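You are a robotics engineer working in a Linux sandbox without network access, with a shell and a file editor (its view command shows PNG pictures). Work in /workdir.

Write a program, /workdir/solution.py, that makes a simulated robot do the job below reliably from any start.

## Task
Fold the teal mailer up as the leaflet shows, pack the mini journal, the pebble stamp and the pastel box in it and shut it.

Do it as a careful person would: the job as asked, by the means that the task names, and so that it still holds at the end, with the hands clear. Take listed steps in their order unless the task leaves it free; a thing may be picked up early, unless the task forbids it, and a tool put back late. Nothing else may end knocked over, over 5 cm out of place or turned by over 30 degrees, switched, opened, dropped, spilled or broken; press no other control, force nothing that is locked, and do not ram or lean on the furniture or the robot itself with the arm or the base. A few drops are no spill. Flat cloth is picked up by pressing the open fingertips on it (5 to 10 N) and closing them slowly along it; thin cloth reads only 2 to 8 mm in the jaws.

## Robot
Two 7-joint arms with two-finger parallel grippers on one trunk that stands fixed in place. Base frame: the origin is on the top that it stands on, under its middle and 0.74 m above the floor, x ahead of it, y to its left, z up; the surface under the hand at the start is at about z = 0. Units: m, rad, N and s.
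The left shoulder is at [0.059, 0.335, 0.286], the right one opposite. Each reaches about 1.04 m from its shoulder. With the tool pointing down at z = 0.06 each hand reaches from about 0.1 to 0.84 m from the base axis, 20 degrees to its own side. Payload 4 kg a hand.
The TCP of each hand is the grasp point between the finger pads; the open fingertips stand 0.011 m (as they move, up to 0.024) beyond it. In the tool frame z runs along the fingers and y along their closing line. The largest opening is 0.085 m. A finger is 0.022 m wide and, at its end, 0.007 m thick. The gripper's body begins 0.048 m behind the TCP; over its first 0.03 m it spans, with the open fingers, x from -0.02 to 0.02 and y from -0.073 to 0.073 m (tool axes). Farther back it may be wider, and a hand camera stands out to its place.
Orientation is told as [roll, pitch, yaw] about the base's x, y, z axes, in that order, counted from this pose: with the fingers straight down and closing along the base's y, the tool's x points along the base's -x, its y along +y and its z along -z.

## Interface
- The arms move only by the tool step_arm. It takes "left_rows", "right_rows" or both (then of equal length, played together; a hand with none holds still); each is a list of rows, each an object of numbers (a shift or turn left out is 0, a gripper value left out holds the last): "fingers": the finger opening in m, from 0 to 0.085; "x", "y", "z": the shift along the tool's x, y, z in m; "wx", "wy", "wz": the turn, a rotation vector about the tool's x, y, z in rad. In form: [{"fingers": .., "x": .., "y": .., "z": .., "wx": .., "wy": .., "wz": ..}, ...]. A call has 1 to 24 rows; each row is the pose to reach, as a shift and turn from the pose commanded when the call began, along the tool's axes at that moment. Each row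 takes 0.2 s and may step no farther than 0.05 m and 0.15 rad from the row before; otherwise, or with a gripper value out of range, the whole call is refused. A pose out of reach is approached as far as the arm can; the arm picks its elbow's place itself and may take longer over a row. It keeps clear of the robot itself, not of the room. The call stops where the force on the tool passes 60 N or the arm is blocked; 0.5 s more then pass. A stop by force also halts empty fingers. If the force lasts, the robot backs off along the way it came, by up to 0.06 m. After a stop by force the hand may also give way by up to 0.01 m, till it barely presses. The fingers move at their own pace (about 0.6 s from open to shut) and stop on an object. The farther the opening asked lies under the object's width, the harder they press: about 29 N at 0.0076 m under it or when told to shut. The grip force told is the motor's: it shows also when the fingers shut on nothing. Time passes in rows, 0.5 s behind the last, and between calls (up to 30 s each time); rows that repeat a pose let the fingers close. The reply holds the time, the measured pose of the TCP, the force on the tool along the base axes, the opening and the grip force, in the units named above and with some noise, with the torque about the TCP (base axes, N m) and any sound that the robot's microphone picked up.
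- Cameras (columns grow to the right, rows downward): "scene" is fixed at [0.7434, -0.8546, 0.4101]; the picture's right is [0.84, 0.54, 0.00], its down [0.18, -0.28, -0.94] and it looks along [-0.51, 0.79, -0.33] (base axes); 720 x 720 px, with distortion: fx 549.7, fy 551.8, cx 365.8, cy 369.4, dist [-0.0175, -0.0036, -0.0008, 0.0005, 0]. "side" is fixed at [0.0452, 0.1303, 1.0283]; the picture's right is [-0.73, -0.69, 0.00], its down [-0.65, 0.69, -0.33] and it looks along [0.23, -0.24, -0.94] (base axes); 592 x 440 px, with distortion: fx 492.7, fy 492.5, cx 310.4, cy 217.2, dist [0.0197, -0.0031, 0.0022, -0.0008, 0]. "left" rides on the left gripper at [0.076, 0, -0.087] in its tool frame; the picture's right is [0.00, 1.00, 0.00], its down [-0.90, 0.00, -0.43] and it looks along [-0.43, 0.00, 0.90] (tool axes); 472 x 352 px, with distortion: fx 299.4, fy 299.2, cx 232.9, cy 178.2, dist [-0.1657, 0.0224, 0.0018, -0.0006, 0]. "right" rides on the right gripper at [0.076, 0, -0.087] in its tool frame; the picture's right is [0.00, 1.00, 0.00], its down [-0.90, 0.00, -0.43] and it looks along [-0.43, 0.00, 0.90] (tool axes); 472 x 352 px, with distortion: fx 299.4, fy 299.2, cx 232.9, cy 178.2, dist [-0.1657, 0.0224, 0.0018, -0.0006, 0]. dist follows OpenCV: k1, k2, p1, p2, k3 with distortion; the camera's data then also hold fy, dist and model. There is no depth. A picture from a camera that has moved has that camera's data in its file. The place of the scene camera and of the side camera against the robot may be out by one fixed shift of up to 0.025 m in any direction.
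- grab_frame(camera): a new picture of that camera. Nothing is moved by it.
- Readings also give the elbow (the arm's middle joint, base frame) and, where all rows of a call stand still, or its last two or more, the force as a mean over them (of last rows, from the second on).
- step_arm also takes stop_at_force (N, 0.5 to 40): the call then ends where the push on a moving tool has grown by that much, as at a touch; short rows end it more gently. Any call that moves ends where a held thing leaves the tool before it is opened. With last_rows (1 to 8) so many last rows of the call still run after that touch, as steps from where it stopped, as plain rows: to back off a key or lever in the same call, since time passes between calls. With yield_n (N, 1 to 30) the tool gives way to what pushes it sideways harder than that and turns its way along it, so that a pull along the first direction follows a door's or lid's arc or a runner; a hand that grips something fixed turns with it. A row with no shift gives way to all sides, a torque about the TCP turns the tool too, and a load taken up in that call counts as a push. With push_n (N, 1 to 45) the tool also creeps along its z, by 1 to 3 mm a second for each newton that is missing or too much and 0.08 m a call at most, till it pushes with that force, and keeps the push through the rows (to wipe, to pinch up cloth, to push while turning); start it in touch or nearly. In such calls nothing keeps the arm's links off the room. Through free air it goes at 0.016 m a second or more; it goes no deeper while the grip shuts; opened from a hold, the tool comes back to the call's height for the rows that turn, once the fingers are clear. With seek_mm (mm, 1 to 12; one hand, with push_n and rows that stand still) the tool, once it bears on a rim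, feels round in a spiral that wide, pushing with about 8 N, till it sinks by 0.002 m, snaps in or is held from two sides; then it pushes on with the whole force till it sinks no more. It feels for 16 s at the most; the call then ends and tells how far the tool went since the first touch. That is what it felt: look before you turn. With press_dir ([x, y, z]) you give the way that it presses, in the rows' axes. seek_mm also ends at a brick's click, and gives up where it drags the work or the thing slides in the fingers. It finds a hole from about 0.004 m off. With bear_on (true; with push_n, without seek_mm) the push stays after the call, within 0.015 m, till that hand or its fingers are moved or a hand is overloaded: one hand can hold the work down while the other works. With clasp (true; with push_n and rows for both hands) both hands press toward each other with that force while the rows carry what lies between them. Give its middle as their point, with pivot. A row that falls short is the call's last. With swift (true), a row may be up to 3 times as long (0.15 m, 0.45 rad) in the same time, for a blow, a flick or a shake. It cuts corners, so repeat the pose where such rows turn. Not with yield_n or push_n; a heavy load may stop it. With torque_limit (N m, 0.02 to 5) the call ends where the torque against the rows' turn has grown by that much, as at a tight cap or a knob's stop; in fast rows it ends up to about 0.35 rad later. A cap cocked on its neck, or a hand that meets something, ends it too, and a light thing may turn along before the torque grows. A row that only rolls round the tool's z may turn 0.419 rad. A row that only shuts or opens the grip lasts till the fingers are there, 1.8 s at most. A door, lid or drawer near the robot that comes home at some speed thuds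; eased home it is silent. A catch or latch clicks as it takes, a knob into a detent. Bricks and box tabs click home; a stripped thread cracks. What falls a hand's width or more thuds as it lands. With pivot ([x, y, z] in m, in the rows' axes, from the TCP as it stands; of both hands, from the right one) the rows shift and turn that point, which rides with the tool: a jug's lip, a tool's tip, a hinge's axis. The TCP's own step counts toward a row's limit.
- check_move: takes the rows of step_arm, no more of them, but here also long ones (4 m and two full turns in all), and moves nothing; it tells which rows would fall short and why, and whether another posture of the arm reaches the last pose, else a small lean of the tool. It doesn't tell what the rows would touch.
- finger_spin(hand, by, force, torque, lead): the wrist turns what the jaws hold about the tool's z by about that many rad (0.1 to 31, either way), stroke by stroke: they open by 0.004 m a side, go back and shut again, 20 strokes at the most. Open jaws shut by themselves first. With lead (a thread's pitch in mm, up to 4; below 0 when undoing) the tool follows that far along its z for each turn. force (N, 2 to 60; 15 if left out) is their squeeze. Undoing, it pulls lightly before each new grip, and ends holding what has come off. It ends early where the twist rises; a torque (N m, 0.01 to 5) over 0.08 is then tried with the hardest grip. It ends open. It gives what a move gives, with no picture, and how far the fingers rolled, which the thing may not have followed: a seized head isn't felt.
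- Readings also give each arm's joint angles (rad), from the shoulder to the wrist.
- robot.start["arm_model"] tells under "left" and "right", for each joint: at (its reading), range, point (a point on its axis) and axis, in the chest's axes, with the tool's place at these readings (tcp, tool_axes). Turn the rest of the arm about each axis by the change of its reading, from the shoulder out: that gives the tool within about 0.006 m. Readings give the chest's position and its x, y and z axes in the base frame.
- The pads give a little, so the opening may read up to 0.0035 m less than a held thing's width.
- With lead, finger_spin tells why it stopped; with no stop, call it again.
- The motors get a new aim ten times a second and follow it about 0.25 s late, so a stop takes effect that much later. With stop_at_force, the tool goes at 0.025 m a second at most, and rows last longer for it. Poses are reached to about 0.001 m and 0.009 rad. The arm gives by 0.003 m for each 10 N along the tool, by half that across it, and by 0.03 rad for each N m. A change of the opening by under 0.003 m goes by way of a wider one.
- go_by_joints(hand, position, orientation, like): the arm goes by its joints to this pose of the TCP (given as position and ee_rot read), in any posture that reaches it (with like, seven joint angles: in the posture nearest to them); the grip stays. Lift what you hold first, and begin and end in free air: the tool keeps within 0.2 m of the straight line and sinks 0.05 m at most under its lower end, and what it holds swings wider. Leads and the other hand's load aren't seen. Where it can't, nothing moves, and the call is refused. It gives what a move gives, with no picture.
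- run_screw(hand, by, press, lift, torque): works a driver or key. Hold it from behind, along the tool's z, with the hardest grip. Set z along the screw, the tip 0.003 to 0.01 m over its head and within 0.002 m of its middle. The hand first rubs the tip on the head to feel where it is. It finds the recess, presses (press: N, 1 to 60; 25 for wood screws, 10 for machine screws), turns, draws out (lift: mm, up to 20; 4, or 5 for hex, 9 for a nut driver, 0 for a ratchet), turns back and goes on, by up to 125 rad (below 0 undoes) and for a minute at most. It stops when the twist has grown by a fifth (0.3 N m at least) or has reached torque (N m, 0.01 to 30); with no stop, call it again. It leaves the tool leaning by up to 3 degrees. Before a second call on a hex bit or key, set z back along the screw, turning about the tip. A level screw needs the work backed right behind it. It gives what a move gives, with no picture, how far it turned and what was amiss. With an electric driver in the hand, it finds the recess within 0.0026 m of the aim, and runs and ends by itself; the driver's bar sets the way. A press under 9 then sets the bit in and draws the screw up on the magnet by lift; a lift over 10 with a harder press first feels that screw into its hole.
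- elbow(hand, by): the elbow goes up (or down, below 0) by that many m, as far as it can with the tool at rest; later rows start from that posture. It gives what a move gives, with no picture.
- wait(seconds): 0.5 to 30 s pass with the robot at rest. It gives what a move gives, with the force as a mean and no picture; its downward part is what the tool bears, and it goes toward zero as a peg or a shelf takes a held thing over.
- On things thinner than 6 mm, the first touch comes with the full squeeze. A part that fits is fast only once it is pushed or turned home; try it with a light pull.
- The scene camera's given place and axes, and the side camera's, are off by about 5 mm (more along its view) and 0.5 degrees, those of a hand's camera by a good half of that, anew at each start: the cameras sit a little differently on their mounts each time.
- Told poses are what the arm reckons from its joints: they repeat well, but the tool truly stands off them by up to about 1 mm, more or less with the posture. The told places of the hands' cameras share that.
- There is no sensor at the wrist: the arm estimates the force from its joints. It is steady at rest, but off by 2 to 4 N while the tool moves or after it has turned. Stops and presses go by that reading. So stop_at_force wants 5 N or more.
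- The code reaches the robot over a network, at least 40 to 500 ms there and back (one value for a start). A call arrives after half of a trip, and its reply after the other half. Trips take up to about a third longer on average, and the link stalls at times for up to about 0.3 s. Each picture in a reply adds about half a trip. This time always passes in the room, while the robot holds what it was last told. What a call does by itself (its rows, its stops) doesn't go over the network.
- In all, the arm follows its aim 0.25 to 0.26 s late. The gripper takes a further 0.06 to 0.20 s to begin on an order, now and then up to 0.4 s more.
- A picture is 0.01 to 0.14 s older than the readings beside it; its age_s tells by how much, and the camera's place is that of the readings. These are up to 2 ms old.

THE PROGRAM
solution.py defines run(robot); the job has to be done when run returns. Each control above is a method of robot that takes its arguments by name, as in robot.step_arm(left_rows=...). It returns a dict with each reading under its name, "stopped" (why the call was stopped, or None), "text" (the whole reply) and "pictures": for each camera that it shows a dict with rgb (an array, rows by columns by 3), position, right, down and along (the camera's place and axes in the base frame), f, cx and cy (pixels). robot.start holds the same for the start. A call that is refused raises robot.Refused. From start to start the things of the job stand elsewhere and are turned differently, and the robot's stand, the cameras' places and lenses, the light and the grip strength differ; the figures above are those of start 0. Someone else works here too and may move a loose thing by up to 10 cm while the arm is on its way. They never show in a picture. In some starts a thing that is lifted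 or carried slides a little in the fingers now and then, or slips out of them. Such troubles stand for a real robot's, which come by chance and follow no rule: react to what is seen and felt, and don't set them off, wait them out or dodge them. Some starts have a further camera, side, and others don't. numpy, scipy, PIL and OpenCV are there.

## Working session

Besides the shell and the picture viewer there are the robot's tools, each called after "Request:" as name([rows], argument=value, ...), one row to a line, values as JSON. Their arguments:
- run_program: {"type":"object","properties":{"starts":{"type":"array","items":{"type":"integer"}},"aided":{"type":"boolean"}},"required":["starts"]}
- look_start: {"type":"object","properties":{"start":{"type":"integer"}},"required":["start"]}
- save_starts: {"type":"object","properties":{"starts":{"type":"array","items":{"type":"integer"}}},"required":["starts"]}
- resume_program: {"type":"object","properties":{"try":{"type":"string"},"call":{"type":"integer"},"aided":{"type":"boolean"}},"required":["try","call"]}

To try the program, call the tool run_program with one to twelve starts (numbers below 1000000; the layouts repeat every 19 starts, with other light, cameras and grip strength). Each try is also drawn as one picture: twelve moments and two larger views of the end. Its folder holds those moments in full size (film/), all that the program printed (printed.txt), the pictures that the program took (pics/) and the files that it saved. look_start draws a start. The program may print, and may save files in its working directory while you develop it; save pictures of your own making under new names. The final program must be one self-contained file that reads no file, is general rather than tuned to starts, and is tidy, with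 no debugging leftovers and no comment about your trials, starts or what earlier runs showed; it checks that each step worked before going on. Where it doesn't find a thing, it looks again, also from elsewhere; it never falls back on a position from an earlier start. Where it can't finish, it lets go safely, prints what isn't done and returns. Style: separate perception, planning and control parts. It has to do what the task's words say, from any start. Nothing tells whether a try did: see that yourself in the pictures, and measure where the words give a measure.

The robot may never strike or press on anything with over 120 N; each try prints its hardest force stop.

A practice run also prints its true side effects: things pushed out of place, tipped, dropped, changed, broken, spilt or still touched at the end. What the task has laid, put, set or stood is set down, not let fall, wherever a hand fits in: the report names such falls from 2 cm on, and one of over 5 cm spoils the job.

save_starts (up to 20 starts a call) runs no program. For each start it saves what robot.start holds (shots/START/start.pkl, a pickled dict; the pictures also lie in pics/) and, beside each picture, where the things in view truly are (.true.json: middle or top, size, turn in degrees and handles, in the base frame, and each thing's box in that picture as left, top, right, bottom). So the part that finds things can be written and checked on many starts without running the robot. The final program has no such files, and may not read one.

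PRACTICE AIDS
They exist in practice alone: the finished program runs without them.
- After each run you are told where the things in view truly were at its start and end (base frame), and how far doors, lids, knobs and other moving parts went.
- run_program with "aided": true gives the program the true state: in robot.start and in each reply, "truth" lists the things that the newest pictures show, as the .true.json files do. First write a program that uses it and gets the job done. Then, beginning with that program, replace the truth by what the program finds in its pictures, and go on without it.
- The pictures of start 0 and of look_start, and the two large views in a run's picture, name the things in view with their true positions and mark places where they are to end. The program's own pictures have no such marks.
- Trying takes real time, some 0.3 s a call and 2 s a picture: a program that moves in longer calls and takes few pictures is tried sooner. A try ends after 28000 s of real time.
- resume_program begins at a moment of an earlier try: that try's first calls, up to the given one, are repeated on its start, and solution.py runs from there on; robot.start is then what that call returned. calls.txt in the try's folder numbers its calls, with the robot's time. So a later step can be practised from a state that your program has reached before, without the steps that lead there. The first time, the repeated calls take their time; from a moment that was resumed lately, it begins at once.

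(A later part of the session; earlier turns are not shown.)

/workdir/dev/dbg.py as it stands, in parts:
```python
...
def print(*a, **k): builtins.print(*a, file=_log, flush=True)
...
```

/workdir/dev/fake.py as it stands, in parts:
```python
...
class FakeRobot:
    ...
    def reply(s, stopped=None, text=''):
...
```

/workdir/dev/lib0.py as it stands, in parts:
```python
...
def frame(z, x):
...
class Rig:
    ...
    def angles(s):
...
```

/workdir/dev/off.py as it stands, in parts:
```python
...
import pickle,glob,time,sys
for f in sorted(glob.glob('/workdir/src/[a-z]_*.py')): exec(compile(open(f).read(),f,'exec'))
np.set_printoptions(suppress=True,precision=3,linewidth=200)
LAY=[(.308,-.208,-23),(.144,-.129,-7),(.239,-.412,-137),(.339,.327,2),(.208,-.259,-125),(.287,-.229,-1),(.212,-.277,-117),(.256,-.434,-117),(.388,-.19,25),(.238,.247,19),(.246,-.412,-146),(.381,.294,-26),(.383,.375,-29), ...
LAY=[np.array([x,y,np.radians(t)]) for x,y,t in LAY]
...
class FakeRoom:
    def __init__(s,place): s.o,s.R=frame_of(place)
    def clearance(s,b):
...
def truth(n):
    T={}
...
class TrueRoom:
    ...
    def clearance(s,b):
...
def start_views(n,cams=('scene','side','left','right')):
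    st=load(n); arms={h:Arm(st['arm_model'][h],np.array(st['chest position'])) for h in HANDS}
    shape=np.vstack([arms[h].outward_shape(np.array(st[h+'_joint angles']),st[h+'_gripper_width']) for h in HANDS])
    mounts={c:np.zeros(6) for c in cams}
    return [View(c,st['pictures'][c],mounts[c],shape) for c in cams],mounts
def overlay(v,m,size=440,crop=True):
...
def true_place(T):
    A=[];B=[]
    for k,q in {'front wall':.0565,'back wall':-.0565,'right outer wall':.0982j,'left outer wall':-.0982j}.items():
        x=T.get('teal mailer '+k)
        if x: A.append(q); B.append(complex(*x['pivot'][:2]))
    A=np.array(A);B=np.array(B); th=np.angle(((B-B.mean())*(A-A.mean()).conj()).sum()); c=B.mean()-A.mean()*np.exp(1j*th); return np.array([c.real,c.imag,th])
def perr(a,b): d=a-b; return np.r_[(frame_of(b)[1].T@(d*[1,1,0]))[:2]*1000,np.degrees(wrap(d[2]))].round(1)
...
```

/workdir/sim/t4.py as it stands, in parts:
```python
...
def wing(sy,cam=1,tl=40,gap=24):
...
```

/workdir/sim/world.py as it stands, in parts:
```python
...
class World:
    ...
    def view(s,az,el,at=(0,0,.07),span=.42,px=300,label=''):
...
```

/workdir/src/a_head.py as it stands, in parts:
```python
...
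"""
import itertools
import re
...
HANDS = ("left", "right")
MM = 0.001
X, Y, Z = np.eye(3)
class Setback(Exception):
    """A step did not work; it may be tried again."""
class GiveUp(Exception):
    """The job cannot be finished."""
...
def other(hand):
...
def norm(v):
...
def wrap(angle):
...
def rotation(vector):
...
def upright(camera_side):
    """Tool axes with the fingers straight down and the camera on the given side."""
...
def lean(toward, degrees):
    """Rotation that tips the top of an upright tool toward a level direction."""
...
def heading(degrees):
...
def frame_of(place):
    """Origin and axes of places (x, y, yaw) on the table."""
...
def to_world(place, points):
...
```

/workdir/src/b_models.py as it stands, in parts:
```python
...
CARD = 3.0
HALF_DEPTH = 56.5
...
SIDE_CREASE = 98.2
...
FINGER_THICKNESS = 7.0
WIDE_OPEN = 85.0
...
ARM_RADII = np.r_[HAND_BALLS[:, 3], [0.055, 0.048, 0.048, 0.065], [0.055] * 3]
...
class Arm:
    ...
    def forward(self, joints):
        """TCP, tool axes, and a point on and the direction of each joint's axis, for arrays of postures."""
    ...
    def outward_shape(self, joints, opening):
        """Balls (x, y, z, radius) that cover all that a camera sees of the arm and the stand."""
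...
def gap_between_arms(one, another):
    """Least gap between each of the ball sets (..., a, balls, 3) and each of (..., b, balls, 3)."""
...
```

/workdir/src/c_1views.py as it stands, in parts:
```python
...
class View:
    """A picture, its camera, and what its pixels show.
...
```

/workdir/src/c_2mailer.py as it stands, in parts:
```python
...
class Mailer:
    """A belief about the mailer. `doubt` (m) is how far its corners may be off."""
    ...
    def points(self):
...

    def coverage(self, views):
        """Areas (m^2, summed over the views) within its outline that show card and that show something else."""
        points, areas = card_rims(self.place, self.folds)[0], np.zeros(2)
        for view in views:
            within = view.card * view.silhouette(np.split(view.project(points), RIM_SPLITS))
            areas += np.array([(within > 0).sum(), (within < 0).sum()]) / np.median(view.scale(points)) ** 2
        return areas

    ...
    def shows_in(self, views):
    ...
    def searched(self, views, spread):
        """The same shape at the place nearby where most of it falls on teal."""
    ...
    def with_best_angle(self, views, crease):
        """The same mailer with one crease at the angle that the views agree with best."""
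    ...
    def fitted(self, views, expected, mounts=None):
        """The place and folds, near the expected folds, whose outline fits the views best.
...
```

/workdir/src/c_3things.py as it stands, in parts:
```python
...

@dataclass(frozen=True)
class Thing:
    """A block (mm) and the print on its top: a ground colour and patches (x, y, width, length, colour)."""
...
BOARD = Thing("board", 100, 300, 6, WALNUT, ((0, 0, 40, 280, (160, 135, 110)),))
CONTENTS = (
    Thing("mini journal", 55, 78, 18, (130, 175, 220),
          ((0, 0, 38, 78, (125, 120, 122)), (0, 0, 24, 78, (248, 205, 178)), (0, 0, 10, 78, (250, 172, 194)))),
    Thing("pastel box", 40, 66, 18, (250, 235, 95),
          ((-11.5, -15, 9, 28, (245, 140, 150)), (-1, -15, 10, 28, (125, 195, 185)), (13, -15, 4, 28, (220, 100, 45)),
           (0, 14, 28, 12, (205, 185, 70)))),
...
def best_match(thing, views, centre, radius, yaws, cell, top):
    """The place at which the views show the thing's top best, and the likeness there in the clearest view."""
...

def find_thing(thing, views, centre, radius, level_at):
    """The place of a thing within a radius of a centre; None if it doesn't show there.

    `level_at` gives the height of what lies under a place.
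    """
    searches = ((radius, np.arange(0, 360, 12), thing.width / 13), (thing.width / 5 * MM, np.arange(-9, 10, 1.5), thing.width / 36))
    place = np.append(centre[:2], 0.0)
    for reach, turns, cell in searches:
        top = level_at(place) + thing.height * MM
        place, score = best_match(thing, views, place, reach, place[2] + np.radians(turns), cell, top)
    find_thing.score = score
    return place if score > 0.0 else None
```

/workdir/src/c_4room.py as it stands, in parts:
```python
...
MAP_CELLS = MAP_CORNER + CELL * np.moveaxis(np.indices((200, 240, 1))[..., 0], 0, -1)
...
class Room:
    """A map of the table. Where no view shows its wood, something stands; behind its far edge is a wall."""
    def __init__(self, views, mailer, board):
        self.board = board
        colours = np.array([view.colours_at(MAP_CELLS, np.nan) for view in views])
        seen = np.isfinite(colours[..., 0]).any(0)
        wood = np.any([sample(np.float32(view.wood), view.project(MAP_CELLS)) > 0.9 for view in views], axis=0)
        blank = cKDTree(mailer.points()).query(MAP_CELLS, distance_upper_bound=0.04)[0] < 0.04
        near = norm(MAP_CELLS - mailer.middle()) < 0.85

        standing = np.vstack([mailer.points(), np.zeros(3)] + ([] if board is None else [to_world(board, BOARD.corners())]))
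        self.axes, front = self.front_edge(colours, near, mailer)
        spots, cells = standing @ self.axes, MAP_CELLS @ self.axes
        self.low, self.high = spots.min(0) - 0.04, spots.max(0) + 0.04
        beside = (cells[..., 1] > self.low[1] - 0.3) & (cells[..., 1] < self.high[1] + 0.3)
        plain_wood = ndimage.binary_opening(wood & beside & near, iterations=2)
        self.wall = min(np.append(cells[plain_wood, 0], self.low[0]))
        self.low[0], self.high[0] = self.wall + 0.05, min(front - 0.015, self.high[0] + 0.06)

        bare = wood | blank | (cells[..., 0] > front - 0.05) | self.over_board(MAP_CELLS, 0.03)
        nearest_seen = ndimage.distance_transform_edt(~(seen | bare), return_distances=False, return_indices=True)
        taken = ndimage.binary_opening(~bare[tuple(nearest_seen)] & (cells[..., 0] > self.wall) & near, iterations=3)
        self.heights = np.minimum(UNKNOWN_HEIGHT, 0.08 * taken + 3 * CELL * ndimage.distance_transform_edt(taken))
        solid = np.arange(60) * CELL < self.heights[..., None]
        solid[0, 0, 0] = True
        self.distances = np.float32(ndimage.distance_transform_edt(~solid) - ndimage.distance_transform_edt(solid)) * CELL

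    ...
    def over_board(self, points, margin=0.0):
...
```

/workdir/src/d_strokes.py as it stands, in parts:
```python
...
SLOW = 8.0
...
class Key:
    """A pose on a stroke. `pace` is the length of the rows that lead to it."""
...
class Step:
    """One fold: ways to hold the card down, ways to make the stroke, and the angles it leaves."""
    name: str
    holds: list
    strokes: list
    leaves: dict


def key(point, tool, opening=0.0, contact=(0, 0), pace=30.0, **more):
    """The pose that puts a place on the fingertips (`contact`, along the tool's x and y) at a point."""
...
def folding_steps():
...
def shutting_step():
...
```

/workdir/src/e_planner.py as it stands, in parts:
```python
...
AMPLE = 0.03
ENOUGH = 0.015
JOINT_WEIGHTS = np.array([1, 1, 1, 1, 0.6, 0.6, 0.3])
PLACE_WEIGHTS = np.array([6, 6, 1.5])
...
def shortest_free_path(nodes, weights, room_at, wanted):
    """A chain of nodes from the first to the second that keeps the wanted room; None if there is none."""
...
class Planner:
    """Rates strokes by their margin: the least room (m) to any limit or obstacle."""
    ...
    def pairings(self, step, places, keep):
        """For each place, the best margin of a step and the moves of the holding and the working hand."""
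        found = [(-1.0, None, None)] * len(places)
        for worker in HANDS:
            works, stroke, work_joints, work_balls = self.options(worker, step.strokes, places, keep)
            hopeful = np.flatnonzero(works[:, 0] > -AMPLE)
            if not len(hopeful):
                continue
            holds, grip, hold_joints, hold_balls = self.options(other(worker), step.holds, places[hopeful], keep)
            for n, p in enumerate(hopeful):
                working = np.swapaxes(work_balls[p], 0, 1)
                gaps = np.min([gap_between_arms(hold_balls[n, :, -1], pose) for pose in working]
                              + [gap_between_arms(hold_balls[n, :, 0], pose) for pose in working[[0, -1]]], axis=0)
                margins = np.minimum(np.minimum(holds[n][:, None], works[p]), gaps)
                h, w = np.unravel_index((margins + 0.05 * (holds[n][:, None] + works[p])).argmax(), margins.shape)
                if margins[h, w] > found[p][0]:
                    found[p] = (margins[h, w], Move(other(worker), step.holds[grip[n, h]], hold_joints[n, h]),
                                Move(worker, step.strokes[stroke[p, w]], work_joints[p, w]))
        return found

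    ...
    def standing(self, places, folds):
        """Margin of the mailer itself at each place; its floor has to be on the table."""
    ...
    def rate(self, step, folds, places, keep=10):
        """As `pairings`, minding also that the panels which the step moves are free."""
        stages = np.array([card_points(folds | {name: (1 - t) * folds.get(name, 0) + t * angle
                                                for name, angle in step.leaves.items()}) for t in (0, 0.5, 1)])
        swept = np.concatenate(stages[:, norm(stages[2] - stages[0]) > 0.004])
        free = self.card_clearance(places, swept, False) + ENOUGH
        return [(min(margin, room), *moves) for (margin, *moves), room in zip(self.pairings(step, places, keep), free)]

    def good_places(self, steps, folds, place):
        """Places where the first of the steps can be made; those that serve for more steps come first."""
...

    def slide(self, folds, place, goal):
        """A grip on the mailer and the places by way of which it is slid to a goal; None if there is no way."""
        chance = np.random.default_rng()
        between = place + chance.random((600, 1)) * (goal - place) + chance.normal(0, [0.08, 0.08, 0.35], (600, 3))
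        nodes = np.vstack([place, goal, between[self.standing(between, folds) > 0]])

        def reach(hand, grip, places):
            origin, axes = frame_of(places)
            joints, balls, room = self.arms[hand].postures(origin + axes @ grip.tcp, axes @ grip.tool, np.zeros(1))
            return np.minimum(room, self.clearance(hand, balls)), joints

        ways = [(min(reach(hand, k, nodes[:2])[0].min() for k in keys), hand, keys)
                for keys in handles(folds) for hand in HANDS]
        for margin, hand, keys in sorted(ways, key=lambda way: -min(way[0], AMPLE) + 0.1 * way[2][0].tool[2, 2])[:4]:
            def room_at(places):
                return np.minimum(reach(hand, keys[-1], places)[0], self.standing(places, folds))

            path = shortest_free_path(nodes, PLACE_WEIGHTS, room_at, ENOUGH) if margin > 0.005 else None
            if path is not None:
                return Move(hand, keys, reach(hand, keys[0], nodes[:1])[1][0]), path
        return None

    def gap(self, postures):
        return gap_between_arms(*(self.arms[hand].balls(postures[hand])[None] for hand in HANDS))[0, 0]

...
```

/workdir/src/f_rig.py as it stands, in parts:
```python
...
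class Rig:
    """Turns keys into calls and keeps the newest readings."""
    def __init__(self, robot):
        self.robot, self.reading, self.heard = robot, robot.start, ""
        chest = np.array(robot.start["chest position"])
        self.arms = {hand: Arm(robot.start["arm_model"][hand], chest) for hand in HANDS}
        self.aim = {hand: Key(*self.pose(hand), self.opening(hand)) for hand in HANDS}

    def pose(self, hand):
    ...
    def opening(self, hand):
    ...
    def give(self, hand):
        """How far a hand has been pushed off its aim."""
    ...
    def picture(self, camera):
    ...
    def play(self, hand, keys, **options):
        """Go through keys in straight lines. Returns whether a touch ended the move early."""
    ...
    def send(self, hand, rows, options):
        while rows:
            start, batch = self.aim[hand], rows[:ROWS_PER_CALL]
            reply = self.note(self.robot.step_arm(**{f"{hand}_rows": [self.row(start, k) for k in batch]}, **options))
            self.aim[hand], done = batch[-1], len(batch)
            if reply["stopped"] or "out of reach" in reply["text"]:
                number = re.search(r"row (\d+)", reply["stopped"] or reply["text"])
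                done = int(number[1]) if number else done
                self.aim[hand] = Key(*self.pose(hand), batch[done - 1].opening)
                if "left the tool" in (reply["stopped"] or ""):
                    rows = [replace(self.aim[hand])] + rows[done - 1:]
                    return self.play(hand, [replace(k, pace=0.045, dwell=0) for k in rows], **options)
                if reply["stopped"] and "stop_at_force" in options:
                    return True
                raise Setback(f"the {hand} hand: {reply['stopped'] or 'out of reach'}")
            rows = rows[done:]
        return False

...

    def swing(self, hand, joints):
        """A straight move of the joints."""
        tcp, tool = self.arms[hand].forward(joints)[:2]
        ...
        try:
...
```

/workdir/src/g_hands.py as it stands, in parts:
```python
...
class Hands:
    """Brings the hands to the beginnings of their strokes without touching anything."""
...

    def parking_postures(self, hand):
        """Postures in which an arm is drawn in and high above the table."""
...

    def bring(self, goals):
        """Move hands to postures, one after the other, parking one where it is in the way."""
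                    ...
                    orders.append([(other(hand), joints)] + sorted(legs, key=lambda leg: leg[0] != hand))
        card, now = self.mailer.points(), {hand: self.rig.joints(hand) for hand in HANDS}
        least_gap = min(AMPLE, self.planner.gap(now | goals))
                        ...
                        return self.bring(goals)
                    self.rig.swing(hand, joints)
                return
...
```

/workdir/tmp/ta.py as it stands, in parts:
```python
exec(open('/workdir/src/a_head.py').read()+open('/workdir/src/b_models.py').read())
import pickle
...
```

View /workdir/tmp/m.png

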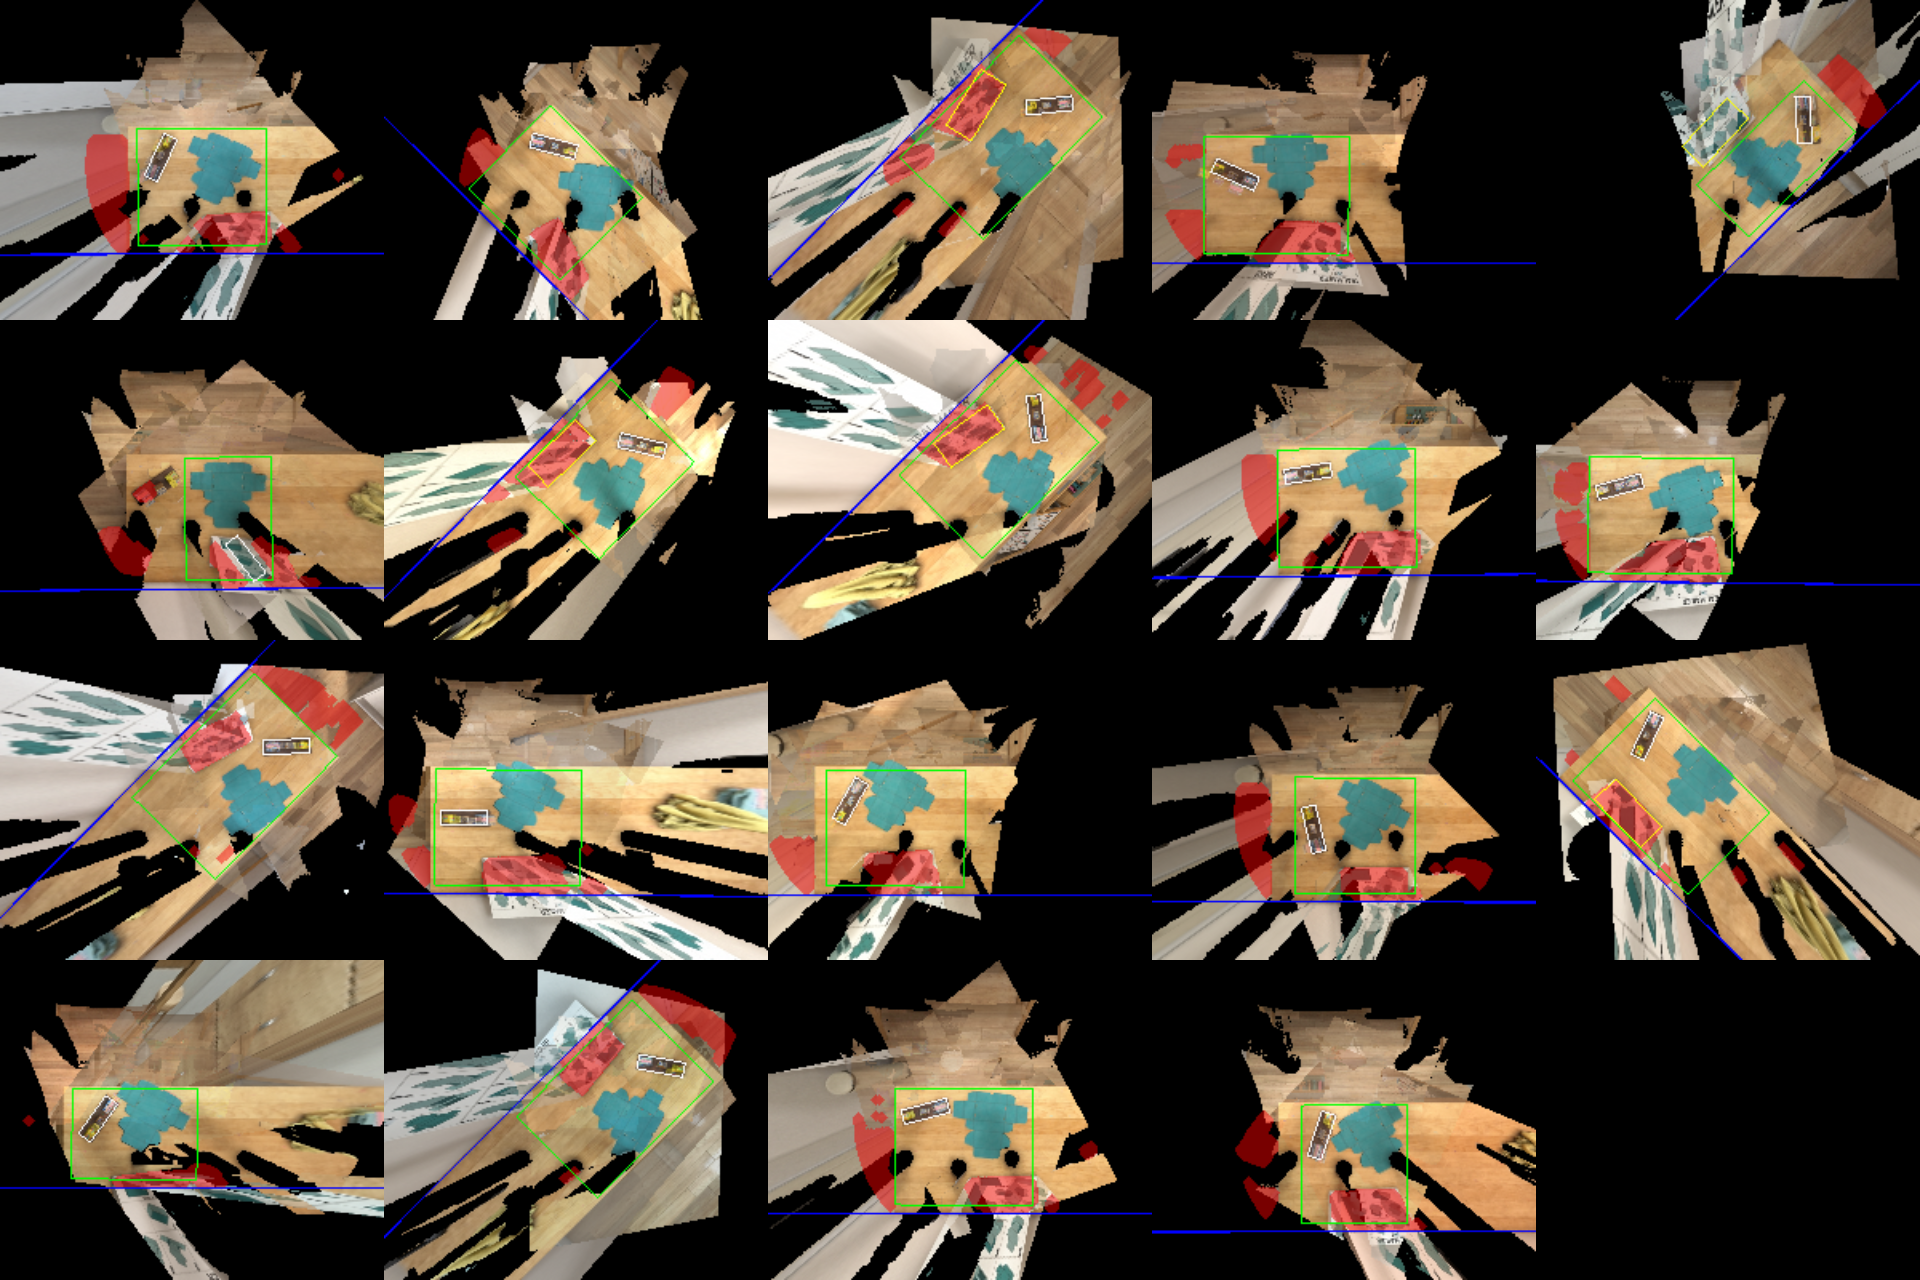

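```bash
cd /workdir && python3 - <<'E'
def sub(f,a,b):
    s=open('src/'+f).read(); assert a in s,(f,a); open('src/'+f,'w').write(s.replace(a,b))
def cut(f,a,z,b):
    s=open('src/'+f).read(); i=s.index(a); j=s.index(z,i) if z else len(s); open('src/'+f,'w').write(s[:i]+b+s[j:])
cut('c_3things.py','def find_thing',None,'''def find_thing(thing, views, centre, radius, level_at):
    """The place of a thing within a radius of a centre; None if it doesn't show there.

    `level_at` gives the height of what lies under a place.
    """
    coarse = (radius, np.arange(0, 360, 15), thing.width / 12)
    fine = (thing.width / 5 * MM, np.arange(-9, 10, 1.5), thing.width / 36)
    place = np.append(centre[:2], 0.0)
    for reach, turns, cell in (coarse, fine):
        top = level_at(place) + thing.height * MM
        place, score = best_match(thing, views, place, reach, place[2] + np.radians(turns), cell, top)
    find_thing.score = score
    return place if score > (0.4 if thing is BOARD else 0.65) else None


def find_board(views, centre, radius):
    """The place of the board that the things lie on; None if it doesn't show."""
    for thing in CONTENTS:
        place = find_thing(thing, views, centre, radius, lambda _: BOARD.height * MM)
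        if place is not None:
            return find_thing(BOARD, views, place, 0.25, lambda _: 0.0)
    return None


''')
cut('c_4room.py','        beside = ','        self.heights','''        beside = (cells[..., 1] > self.low[1] + 0.05) & (cells[..., 1] < self.high[1] - 0.05)
        plain_wood = ndimage.binary_opening(wood & beside & near, np.ones((7, 7)))
        self.wall = min(np.append(cells[plain_wood, 0], self.low[0]))
        self.low[0], self.high[0] = self.wall + 0.05, min(front - 0.015, self.high[0] + 0.06)

        bare = wood | blank | (cells[..., 0] > front - 0.05) | self.over_board(MAP_CELLS, 0.03)
        taken = ndimage.binary_opening(seen & ~bare & (cells[..., 0] > self.wall + 0.05), iterations=3)
        taken = ndimage.binary_dilation(taken & beside, iterations=30, mask=taken)
        taken = ndimage.binary_dilation(taken, iterations=8, mask=ndimage.binary_opening(~bare))
''')
open('src/d_strokes.py','a').write('''

GRIP_DEPTH = 10.0
PACKING_X = -4.0
PACKING_HALF_LENGTH = 76.0
SET_DOWN_Y = 20.0
CARRY_HEIGHTS = (35.0, 82.0)


def on_thing(thing, tilt, foot, slack, spot=(0, 0), **more):
    """The jaws round a thing whose foot is at a height, `slack` wider than the thing, the camera towards X."""
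    return key([*spot, foot + thing.height - GRIP_DEPTH], lean(X, tilt) @ upright(X), thing.width + slack, **more)


def gripping(thing, tilt, foot, spot=(0, 0), **more):
    return replace(on_thing(thing, tilt, foot, 0, spot, **more), opening=(thing.width - 13) * MM)


def pick_up(thing, tilt, level):
    return [on_thing(thing, tilt, 90, WIDE_OPEN - thing.width), on_thing(thing, tilt, level + 22, 26),
            on_thing(thing, tilt, level + 2, 26, pace=SLOW), gripping(thing, tilt, level, dwell=1.0)]


def put_in(thing, side, tilt):
    """Set a thing down near the middle, where the open hand fits, and push it to its side, short of the wing."""
    spot = (PACKING_X, side * SET_DOWN_Y)
    foot = CARD + (0.5 if side else 3.5)
    keys = [gripping(thing, tilt, CARRY_HEIGHTS[1], spot), gripping(thing, tilt, 25, spot, pace=15),
            gripping(thing, tilt, foot, spot, pace=5, dwell=0.4, mark="low"),
            on_thing(thing, tilt, foot + 1, 6, spot, dwell=0.8, mark="open"), on_thing(thing, tilt, 30, 6, spot, pace=SLOW)]

    def fingertips(y, z, **more):
        return key([PACKING_X, y * side, z], keys[0].tool, **more)

    behind = SET_DOWN_Y - thing.width / 2 - 20
    end = PACKING_HALF_LENGTH - thing.width - FINGER_THICKNESS
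    if side:
        keys += [fingertips(behind, 40, dwell=0.6), fingertips(behind, 16, pace=SLOW),
                 fingertips(end, 16, pace=5, dwell=0.4, mark="push"), fingertips(end - 8, 18, pace=SLOW)]
    return keys + [fingertips(0, 50, opening=keys[-1].opening / MM), fingertips(0, 130, opening=keys[-1].opening / MM)]


''')
sub('d_strokes.py','''    leaves: dict
''','''    leaves: dict
    workers: tuple = HANDS
''')
sub('e_planner.py','''        for worker in HANDS:
            works, stroke, work_joints, work_balls = self.options(worker, step.strokes, places, keep)
''','''        for worker in step.workers:
            works, stroke, work_joints, work_balls = self.options(worker, step.strokes, places, keep)
            if not step.holds:
                return [(margin, None, Move(worker, step.strokes[number], joints))
                        for margin, number, joints in zip(works[:, 0], stroke[:, 0], work_joints[:, 0])]
''')
sub('e_planner.py','''        swept = np.concatenate(stages[:, norm(stages[2] - stages[0]) > 0.004])
''','''        travel = norm(stages[2] - stages[0])
        swept = np.concatenate(stages[:, travel >= min(0.004, travel.max())])
''')
cut('e_planner.py','    def slide(','    def gap(','''    def reach(self, hand, grip, places, rise=0.0):
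        """Margins, joint angles and balls of an arm that holds a key's pose at each of the places."""
        origin, axes = frame_of(places)
        tcp = origin + axes @ grip.tcp + np.multiply.outer(rise, Z)
        joints, balls, room = self.arms[hand].postures(tcp, axes @ grip.tool, np.zeros(1))
        return np.minimum(room, self.clearance(hand, balls)), joints, balls

    def slide(self, folds, place, goal):
        """The move that takes hold of the mailer and the places on its way to a goal; None if there is no way."""
        nodes = places_between(place, goal)
        nodes = nodes[np.union1d([0, 1], np.flatnonzero(self.standing(nodes, folds) > 0))]
        ways = [(min(self.reach(hand, k, nodes[:2])[0].min() for k in keys), hand, keys)
                for keys in handles(folds) for hand in HANDS]
        for margin, hand, keys in sorted(ways, key=lambda way: -min(way[0], AMPLE) + 0.1 * way[2][0].tool[2, 2])[:4]:
            def room_at(places):
                return np.minimum(self.reach(hand, keys[-1], places)[0], self.standing(places, folds))

            path = shortest_free_path(nodes, PLACE_WEIGHTS, room_at, ENOUGH) if margin > 0.005 else None
            if path is not None:
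                return Move(hand, keys, self.reach(hand, keys[0], nodes[:1])[1][0]), in_small_steps([place, *path])
        return None

    def grips(self, thing, place):
        """Ways to pick up a thing, the best first: hand, tilt, the place as the grip counts it, joint angles."""
        level, found = self.room.level_at(place) / MM, []
        for hand, tilt, turn in itertools.product(HANDS, (0, 13, 26), (-np.pi / 2, np.pi / 2)):
            at = place + [0, 0, turn]
            margins, joints, _ = zip(*(self.reach(hand, k, at[None]) for k in pick_up(thing, tilt, level + 20)[:2]))
            if np.min(margins) > 0:
                found.append((min(np.min(margins), 0.01) - 0.0003 * tilt, (hand, tilt, at, joints[0][0])))
        return [grip for _, grip in sorted(found, key=lambda pair: -pair[0])]

    def carry(self, hand, thing, tilt, place, goal, card):
        """Keys that carry a thing level from a place to a goal over the mailer; None if there is no way."""
        grip, tray, lid = gripping(thing, tilt, 0), cKDTree(card[:, :2]), cKDTree(card[card[:, 2] > 0.075])

        def heights(places):
            return np.interp(tray.query(places[:, :2])[0], (0.09, 0.15), CARRY_HEIGHTS[::-1]) * MM

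        def room_at(places):
            margins, _, balls = self.reach(hand, grip, places, heights(places) + 0.02)
            corners = to_world(places, thing.corners()) + (heights(places)[:, None, None] + 0.01) * Z
            return np.min([margins, (lid.query(balls)[0] - ARM_RADII).min(-1), lid.query(corners)[0].min(-1),
                           self.room.clearance(corners).min(-1)], axis=0)

        turn = wrap(goal[2] - place[2])
        for yaw in place[2] + np.array([turn, turn - np.sign(turn) * 2 * np.pi]):
            path = shortest_free_path(places_between(place, np.append(goal[:2], yaw)), PLACE_WEIGHTS, room_at, ENOUGH)
            if path is not None:
                places = in_small_steps([place, *path])
                return [gripping(thing, tilt, foot / MM, pace=20).placed(at) for at, foot in zip(places, heights(places))]
        return None

    def viewpoints(self, hand, point, distance, card):
        """Free postures in which a hand's camera looks at a point, and the slant (degrees) of each view."""
        choices = [(0, 0)] + list(itertools.product((18, 36, 54), range(0, 360, 45)))
        slants, tools = [], []
        for (slant, bearing), side in itertools.product(choices, map(heading, range(0, 360, 30))):
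            slants.append(slant)
            tools.append(lean(heading(bearing), slant) @ lean(-side, HAND_CAMERA_PITCH + 5) @ upright(side))
        slants, tools = np.array(slants), np.array(tools)
        backward = -rotation(-Y * np.radians(HAND_CAMERA_PITCH + 5))[:, 2]
        tcp = point + (distance / np.sqrt(np.cos(np.radians(slants))))[:, None] * (tools @ backward) - tools @ HAND_CAMERA
        joints, balls, room = self.arms[hand].postures(tcp, tools, np.zeros(1))
        gaps = np.minimum(self.clearance(hand, balls), (cKDTree(card).query(balls)[0] - ARM_RADII).min(-1))
        free = (room > 0.01) & (gaps > 0.05)
        return joints[free], slants[free]

    def postures_along(self, hand, keys):
        """Balls of an arm that follows keys."""
        tcp, tools = np.array([k.tcp for k in keys]), np.array([k.tool for k in keys])
        return self.arms[hand].postures(tcp, tools, np.zeros(1))[1]

''')
sub('e_planner.py','''@dataclass
class Move''','''def places_between(start, goal):
    """The start, the goal and places scattered about the line between them."""
    chance = np.random.default_rng()
    between = start + chance.random((600, 1)) * (goal - start) + chance.normal(0, [0.08, 0.08, 0.35], (600, 3))
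    return np.vstack([start, goal, between])


def in_small_steps(places):
    legs = [np.linspace(a, b, 2 + int(10 * norm((b - a) * PLACE_WEIGHTS)))[1:] for a, b in zip(places, places[1:])]
    return np.vstack([places[0], *legs])


@dataclass
class Move''')
sub('f_rig.py','''self.robot, self.reading, self.heard = robot, robot.start, ""
''','''self.robot, self.reading, self.heard = robot, robot.start, ""
        self.carrying = False
''')
sub('f_rig.py','''if "left the tool" in (reply["stopped"] or ""):''','''if "left the tool" in (reply["stopped"] or "") and not self.carrying:''')
sub('f_rig.py','''    def swing(''','''    def open(self, hand, opening):
        if abs(self.aim[hand].opening - opening) > MM:
            self.play(hand, [Key(self.aim[hand].tcp, self.aim[hand].tool, opening, dwell=0.4)])

    def shift(self, hand, by):
        aim = self.aim[hand]
        self.play(hand, [Key(aim.tcp + by, aim.tool, aim.opening)])

    def swing(''')
cut('g_hands.py','    def __init__','    def parking_postures','''    def __init__(self, rig, planner, world):
        self.rig, self.planner, self.world = rig, planner, world
        self.holding = None

    def hold(self, move):
        self.holding = replace(move, keys=[k.placed(self.world.mailer.place) for k in move.keys])
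        self.rig.play(move.hand, self.holding.keys)

    def let_go(self):
        if self.holding:
            move, self.holding = self.holding, None
            self.rig.play(move.hand, [replace(move.keys[1], pace=SLOW * MM, dwell=0.4), move.keys[0]])

    def back_off(self):
        """Let go of whatever the hands touch and lift them clear, the holding hand last."""
        for hand in sorted(HANDS, key=lambda hand: bool(self.holding and self.holding.hand == hand)):
            with contextlib.suppress(Setback):
                if self.holding and self.holding.hand == hand:
                    self.let_go()
                tcp, tool = self.rig.pose(hand)
                if norm(self.world.mailer.points() - tcp).min() < 0.06 or tcp[2] < 0.1:
                    if self.rig.opening(hand) > self.rig.aim[hand].opening + 0.002:
                        self.rig.open(hand, min(self.rig.opening(hand) + 0.012, WIDE_OPEN * MM))
                    self.rig.shift(hand, 0.05 * (Z - tool[:, 2]))

''')
sub('g_hands.py','self.mailer.points()','self.world.mailer.points()')
sub('g_hands.py','''    def bring(''','''    def park(self, hand, away_from, wanted=0.06):
        """Take an arm out of the way of the other one, whose coming postures are given as balls."""
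        def gaps(postures):
            return np.minimum(gap_between_arms(self.rig.arms[hand].balls(postures), away_from).min(1), wanted)

        now, postures = self.rig.joints(hand), self.parking_postures(hand)
        if gaps(now[None])[0] < wanted:
            for joints in postures[np.argsort(0.002 * norm(postures - now) - gaps(postures))][:3]:
                with contextlib.suppress(Setback):
                    return self.bring({hand: joints})
            raise Setback(f"no way to park the {hand} hand")

    def bring(''')
sub('a_head.py','import itertools','import contextlib\nimport itertools')
open('src/g_hands.py','a').write('\n\n')
E
cat > src/h_eyes.py <<'E'
# ======================================================================
# Control: looking
# ======================================================================

SURVEY_HEIGHT = 0.36
NEARBY = (0.13, 0.13, 0.7)


@dataclass
class World:
    """What is known: the mailer as last seen, the angles that the finished steps leave, and the room."""
    mailer: Mailer = None
    room: Room = None
    expected: dict = field(default_factory=dict)


class Eyes:
    """Takes pictures, from other places where that is needed, and keeps the world up to date."""

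    def __init__(self, rig, planner, hands, world):
        self.rig, self.planner, self.hands, self.world = rig, planner, hands, world
        self.fixed = [camera for camera in rig.robot.start["pictures"] if camera not in HANDS]
        self.mounts = {camera: np.zeros(6) for camera in (*self.fixed, *HANDS)}

    def look(self, *cameras):
        shape = np.vstack([arm.outward_shape(self.rig.joints(hand), self.rig.opening(hand))
                           for hand, arm in self.rig.arms.items()])
        return [View(camera, self.rig.picture(camera), self.mounts[camera], shape) for camera in cameras or self.mounts]

    def look_at(self, point, distance, earlier=(), hands=HANDS):
        """A hand's view of a point, steep and unlike the earlier views; none if no hand gets there."""
        options = []
        for hand in hands:
            postures, slants = self.planner.viewpoints(hand, point, distance, self.world.mailer.points())
            for joints, slant in zip(postures, slants):
                across = self.rig.arms[hand].forward(joints)[1][:, 1]
                novelty = min([norm(across - view.axes[0]) for view in earlier if view.camera == hand], default=1)
                cost = slant / 15 + norm((joints - self.rig.joints(hand)) * JOINT_WEIGHTS) - 3 * novelty
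                options.append((cost, hand, joints))
        for _, hand, joints in sorted(options, key=lambda option: option[0])[:4]:
            with contextlib.suppress(Setback):
                self.hands.park(other(hand), self.rig.arms[hand].balls(joints)[None], 0.12)
                self.hands.bring({hand: joints})
                self.rig.open(hand, WIDE_OPEN * MM)
                return self.look(hand)
        return []

    def survey(self):
        """Find the flat mailer, calibrate the cameras on it and map the table."""
        views = self.look()
        for hand in HANDS:
            with contextlib.suppress(Setback):
                self.rig.shift(hand, max(0.0, SURVEY_HEIGHT - self.rig.pose(hand)[0][2]) * Z)
        views += self.look(*HANDS)
        self.calibrate(views)
        self.map_room(views, find_board(views, self.world.mailer.middle(), 0.65))
        for _ in range(3):
            close = self.look(*self.fixed)
            for hand, distance in itertools.product(HANDS, (0.48, 0.32, 0.45, 0.32)):
                close += self.look_at(self.world.mailer.middle(), distance, close, [hand])
            close += self.look(*self.fixed)
            views += close
            if self.calibrate(close):
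                break
        else:
            raise GiveUp("the flat mailer wasn't found")
        self.map_room(views, self.world.room.board)
        around = []
        for bearing in (90, 145, 215, 270):
            around += self.look_at(self.world.mailer.middle() + 0.38 * self.world.room.axes @ heading(bearing), 0.5)
        board = self.world.room.board
        self.map_room(views + around, find_board(around + close[-1:], self.world.mailer.middle(), 0.65)
                      if board is None else board)

    def calibrate(self, views):
        """Fit the flat mailer and the camera mounts together. Tells whether all views agree with the result."""
        for mount in self.mounts.values():
            mount[:] = 0
        mailer = Mailer(np.array([0.35, 0.0, 0.0]), {}).searched(views, (0.45, 0.7, np.pi))
        self.world.mailer = mailer = mailer.fitted(views, {}, self.mounts).fitted(views, {}, self.mounts)
        card, something_else = np.transpose([mailer.coverage([view]) for view in views])
        return card.sum() > 0.2 and np.all(something_else < 0.05 * card + 0.001)

    def map_room(self, views, board):
        self.world.room = self.planner.room = Room(views, self.world.mailer, board)

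    def refit(self, views, folds, changed=()):
        """Fit the mailer anew, searching nearby if it has been moved. Tells whether it is seen well."""
        guess = replace(self.world.mailer, folds=self.world.mailer.folds | folds)
        expected = self.world.expected | folds
        for search in (False, True):
            mailer = guess.searched(views, NEARBY) if search else guess
            if changed or search:
                mailer = mailer.fitted(views, expected)
            for crease in changed:
                mailer = mailer.with_best_angle(views, crease)
            mailer = mailer.fitted(views, expected | {crease: mailer.folds[crease] for crease in changed})
            if mailer.shows_in(views):
                self.world.mailer = mailer
                return True
        return False

    def track(self, folds=None, changed=()):
        """Measure the mailer, at need from elsewhere. Tells whether the hands stayed where they were."""
        views = self.look()
        for attempt in range(4):
            if self.refit(views, folds or {}, changed if attempt < 2 else list(self.world.expected) + list(changed)):
                return attempt == 0
            self.hands.let_go()
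            views = views[-5:] + self.look_at(self.world.mailer.middle(), 0.42, views) + self.look(*self.fixed)
        raise Setback("the mailer doesn't show as it should")

    def shows_fold(self, step):
        """Whether the crease that a step works on stands where the step should leave it."""
        crease, angle = next(iter(step.leaves.items()))
        self.track(step.leaves, [crease])
        if self.world.mailer.folds[crease] < angle - step.shortfall:
            views = []
            for _ in range(2):
                views += self.look_at(self.world.mailer.middle(), 0.4, views)
            self.refit(views + self.look(*self.fixed), step.leaves, list(step.leaves))
        return self.world.mailer.folds[crease] >= angle - step.shortfall

    def find(self, thing, centres, radius):
        """The place of a thing, looked for round each of the centres in turn."""
        for centre in centres:
            views = self.look_at(centre * [1, 1, 0], 0.4)
            place = find_thing(thing, views + self.look(*self.fixed), centre, radius, self.level_at)
            if place is not None:
                return place
        raise Setback(f"the {thing.name} doesn't show")

    def level_at(self, place):
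        inside = np.all(np.abs(self.world.mailer.relative(place)[:2]) < np.array([HALF_DEPTH, SIDE_CREASE]) * MM)
        return CARD * MM if inside else self.world.room.level_at(place)


E
cat > src/i_job.py <<'E'
# ======================================================================
# Control: the job
# ======================================================================

WORKABLE = 0.008
ATTEMPTS = 5
MOVED = 0.02


class Job:
    def __init__(self, robot):
        self.rig, self.world = Rig(robot), World()
        self.planner = Planner(self.rig.arms, None)
        self.hands = Hands(self.rig, self.planner, self.world)
        self.eyes = Eyes(self.rig, self.planner, self.hands, self.world)
        self.last_seen = {}

    def persist(self, action, *arguments):
        for attempt in range(ATTEMPTS):
            try:
                return action(*arguments)
            except Setback as setback:
                print(f"Attempt {attempt + 1} failed: {setback}")
                self.rig.carrying = False
                self.hands.back_off()
        raise GiveUp("too many failed attempts")

    def rate(self, step):
        return self.planner.rate(step, self.world.expected, self.world.mailer.place[None], 99)[0]

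    def placed(self, keys):
        return [k.placed(self.world.mailer.place) for k in keys]

    def look_before_touching(self, planned):
        """Measure the mailer once more; the plan is void if it is no longer where it was."""
        stayed = self.eyes.track()
        if not stayed or norm((self.world.mailer.place - planned) * [1, 1, 0.15]) > MOVED:
            raise Setback("the mailer isn't where it was")

    def slide_for(self, steps):
        """Slide the mailer to where the coming steps can be made."""
        folds, place = self.world.expected, self.world.mailer.place
        goals = self.planner.good_places(steps, folds, place)
        plan = next(filter(None, (self.planner.slide(folds, place, goal) for goal in goals[:3] + goals[3::4])), None)
        if plan is None:
            return
        move, path = plan
        drag = [replace(move.keys[-1], dwell=0).placed(at) for at in path]
        self.hands.park(other(move.hand), self.planner.postures_along(move.hand, drag))
        self.hands.bring({move.hand: move.joints})
        self.look_before_touching(place)
        self.rig.play(move.hand, self.placed(move.keys))
        for first in range(1, len(path), 6):
            self.rig.play(move.hand, drag[first:first + 6])
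            self.world.mailer.place = path[first:first + 6][-1]
            if norm(self.rig.give(move.hand)) > 0.01:
                break
        self.rig.play(move.hand, self.placed([replace(move.keys[-2], dwell=0.6), move.keys[1], move.keys[0]]))
        self.eyes.track()

    def fold(self, steps):
        """Make the first of the steps and check it."""
        step = steps[0]
        if self.rate(step)[0] < WORKABLE:
            self.slide_for(steps)
        margin, holder, worker = self.rate(step)
        if margin < -0.004:
            raise Setback(f"no room to {step.name}")
        planned = self.world.mailer.place
        self.hands.bring({holder.hand: holder.joints, worker.hand: worker.joints})
        self.look_before_touching(planned)
        self.hands.hold(holder)
        self.eyes.refit(self.eyes.look(), {})
        self.rig.heard = ""
        self.rig.play(worker.hand, self.placed(worker.keys))
        self.hands.let_go()
        if not self.eyes.shows_fold(step):
            raise Setback(f"couldn't {step.name}")
        self.world.expected |= step.leaves

    def fold_up(self):
        steps = folding_steps()
        if self.rate(steps[0])[0] < min(WORKABLE, self.rate(steps[1])[0]):
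            steps[:2] = steps[1::-1]
        for number in range(len(steps)):
            self.persist(self.fold, steps[number:])

    def plan_packing(self, thing, side, grips):
        """The first of the grips from which the thing can be carried into the mailer, with the keys for that."""
        mailer = self.world.mailer
        goal = np.append(to_world(mailer.place, np.array([[PACKING_X, side * SET_DOWN_Y, 0]]) * MM)[0, :2], mailer.place[2])
        for hand, tilt, place, joints in grips:
            if self.rate(packing_step(thing, side, hand, tilt))[0] > 0:
                carry = self.planner.carry(hand, thing, tilt, place, goal, mailer.points())
                if carry:
                    return hand, tilt, place, joints, carry + self.placed(put_in(thing, side, tilt))
        return None

    def pack(self, thing, side):
        """Put a thing on its side of the mailer's floor and check that it lies there."""
        room, middle = self.world.room, self.world.mailer.middle()
        centres = [at for at in (self.last_seen.get(thing), room.board) if at is not None]
        centres += [middle + 0.3 * room.axes @ heading(bearing) for bearing in (90, 180, 270)]
        place = self.last_seen[thing] = self.eyes.find(thing, centres, 0.27)
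        if lies_packed(thing, self.world.mailer.relative(place)):
            return
        grips = self.planner.grips(thing, place)
        plan = self.plan_packing(thing, side, grips)
        if grips and not plan:
            self.slide_for([packing_step(thing, side, *grips[0][:2]), shutting_step()])
            plan = self.plan_packing(thing, side, grips)
        if not plan:
            raise Setback(f"no way to bring the {thing.name} into the mailer")
        hand, tilt, planned, joints, keys = plan
        self.hands.park(other(hand), self.planner.postures_along(hand, keys))
        self.hands.bring({hand: joints})
        self.rig.open(hand, WIDE_OPEN * MM)

        views = self.eyes.look()
        self.eyes.refit(views, {})
        place = find_thing(thing, [view for view in views if view.camera == hand], planned, 0.03, self.eyes.level_at)
        if place is None:
            raise Setback(f"the {thing.name} isn't where it was")
        place[2] = planned[2] + wrap(2 * (place[2] - planned[2]) + np.pi) / 2
        plan = self.plan_packing(thing, side, [(hand, tilt, place, joints)])
        if not plan:
            raise Setback(f"no way to bring the {thing.name} into the mailer")
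        self.rig.play(hand, [k.placed(place) for k in pick_up(thing, tilt, self.eyes.level_at(place) / MM)])
        self.carry(hand, thing, plan[-1][:1 - len(put_in(thing, side, tilt))])
        self.eyes.refit(self.eyes.look(), {})
        self.rig.play(hand, self.placed(put_in(thing, side, tilt)))
        self.eyes.track()
        place = self.eyes.find(thing, [self.world.mailer.place] * 2, 0.12)
        if not lies_packed(thing, self.world.mailer.relative(place)):
            raise Setback(f"the {thing.name} doesn't lie well in the mailer")

    def carry(self, hand, thing, keys):
        """Follow keys with a thing in the hand, minding that it stays there."""
        try:
            self.rig.carrying = True
            for part in (keys[:1], keys[1:], []):
                if abs(self.rig.opening(hand) / MM - thing.width) > 6:
                    raise Setback(f"the {thing.name} isn't in the hand")
                self.rig.play(hand, part)
        finally:
            self.rig.carrying = False
            self.last_seen[thing] = self.rig.pose(hand)[0]

    def pack_all(self):
        for thing, side in zip(CONTENTS, (1, -1, 0)):
            self.persist(self.pack, thing, side)

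    def shut(self):
        self.persist(self.fold, [shutting_step()])


def run(robot):
    job = Job(robot)
    parts = [("find the mailer", job.eyes.survey), ("fold it up", job.fold_up), ("pack it", job.pack_all),
             ("shut it", job.shut)]
    try:
        while parts:
            parts[0][1]()
            del parts[0]
        print("The mailer is folded, packed and shut.")
    except (GiveUp, Setback, robot.Refused) as trouble:
        print(f"Stopped ({trouble}). Not done: {', '.join(name for name, _ in parts)}.")
    if job.world.room:
        job.hands.back_off()
E
python3 - <<'E'
def sub(f,a,b):
    s=open('/workdir/src/'+f).read(); assert a in s,(f,a); open('/workdir/src/'+f,'w').write(s.replace(a,b))
sub('d_strokes.py','''    workers: tuple = HANDS
''','''    shortfall: float = 22.0
    workers: tuple = HANDS
''')
open('/workdir/src/d_strokes.py','a').write('''def packing_step(thing, side, hand, tilt):
    return Step(f"pack the {thing.name}", None, [put_in(thing, side, tilt)], {}, workers=(hand,))


def lies_packed(thing, place):
    """Whether a thing at a place in the mailer frame is on the floor, clear of the lid's flaps."""
    corners = to_world(place, thing.corners())[:, :2] / MM
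    return np.all(np.abs(corners - [PACKING_X, 0]) < [51, PACKING_HALF_LENGTH + 8])


''')
sub('c_2mailer.py','''    def coverage(''','''    def relative(self, place):
        """A place as counted in the mailer frame."""
        return (place - self.place) @ frame_of(self.place)[1]

    def coverage(''')
sub('g_hands.py','''                    self.rig.swing(hand, joints)''','''                    if self.rig.arms[hand].forward(joints)[0][2] < 0.2:
                        self.rig.open(hand, 0.0)
                    self.rig.swing(hand, joints)''')
E
cat > dev/ed.py <<'E'
def sub(f,a,b):
    f=f if '/' in f else 'src/'+f; s=open('/workdir/'+f).read(); assert a in s,(f,a); open('/workdir/'+f,'w').write(s.replace(a,b))
def cut(f,a,z,b):
    f=f if '/' in f else 'src/'+f; s=open('/workdir/'+f).read(); i=s.index(a); j=s.index(z,i) if z else len(s); open('/workdir/'+f,'w').write(s[:i]+b+s[j:])
E
sed -i 's/^    A=np.array(A);B=np.array(B); th=/    if len(A)<2: return min(LAY,key=lambda p:norm(p[:2]-T["teal mailer"]["centre"][:2]))\n&/' dev/off.py; python3 -c "
exec(open('dev/off.py').read()); print(true_place(truth(4)),LAY[4])"; grep -n "def \|class " sim/world.py
```

```text
[ 0.208 -0.259 -2.182] [ 0.208 -0.259 -2.182]
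6:def fmt(a): return ' '.join('%.6g'%x for x in np.ravel(a))
7:def rect(x0,x1,y0,y1): return [(x0,y0),(x1,y0),(x1,y1),(x0,y1)]
23:def prism(yz,hx): return [(x,y,z) for x in(-hx,hx) for y,z in yz]
24:def gripper(h,meshes,knob=True):
25:    def mesh(n,v): meshes[h+n]=np.array(v)/1000; return f'<geom type="mesh" mesh="{h+n}" class="g{h}"/>'
47:class World:
48:    def __init__(s,box=(0,0,0),items=None,board=None,hands=None,mu=0.5,knob=True,kk=1.0,low=-90):
50:        def panel(n):
78:    def state(s): return [x.copy() for x in(s.d.qpos,s.d.qvel,s.d.ctrl,s.d.eq_active,s.m.qpos_spring,s.rest,s.dw,s.cmd,s.grip,s.gnow)]
79:    def restore(s,z):
81:    def setang(s,**k):
85:    def law(s):
87:    def aim(s,h,p,R): s.m.qpos_spring[s.ha[h]:s.ha[h]+7]=np.r_[p,Rot.from_matrix(R).as_quat(scalar_first=True)]
88:    def jump(s,h,p,R):
90:    def pose(s,n): b=s.d.body(n); return b.xpos.copy(),b.xmat.reshape(3,3).copy()
91:    def width(s,h): return max(0,float((s.d.site(h+'a').xpos-s.d.site(h+'b').xpos)@s.pose(h)[1][:,1]))
92:    def force(s,h):
95:    def ang(s): return dict(zip(s.names,np.degrees(s.d.qpos[s.adr])))
96:    def tick(s,n=10):
112:    def row(s,T,dur=.2):
120:    def wait(s,t):
122:    def contacts(s,thr=.3):
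128:    def polys(s):
133:    def view(s,az,el,at=(0,0,.07),span=.42,px=300,label=''):
137:def faces(v):
145:def render(P,cam,shape,edges=False,bg=(215,175,120)):
165:def sheet(ims,path,cols=6):
```

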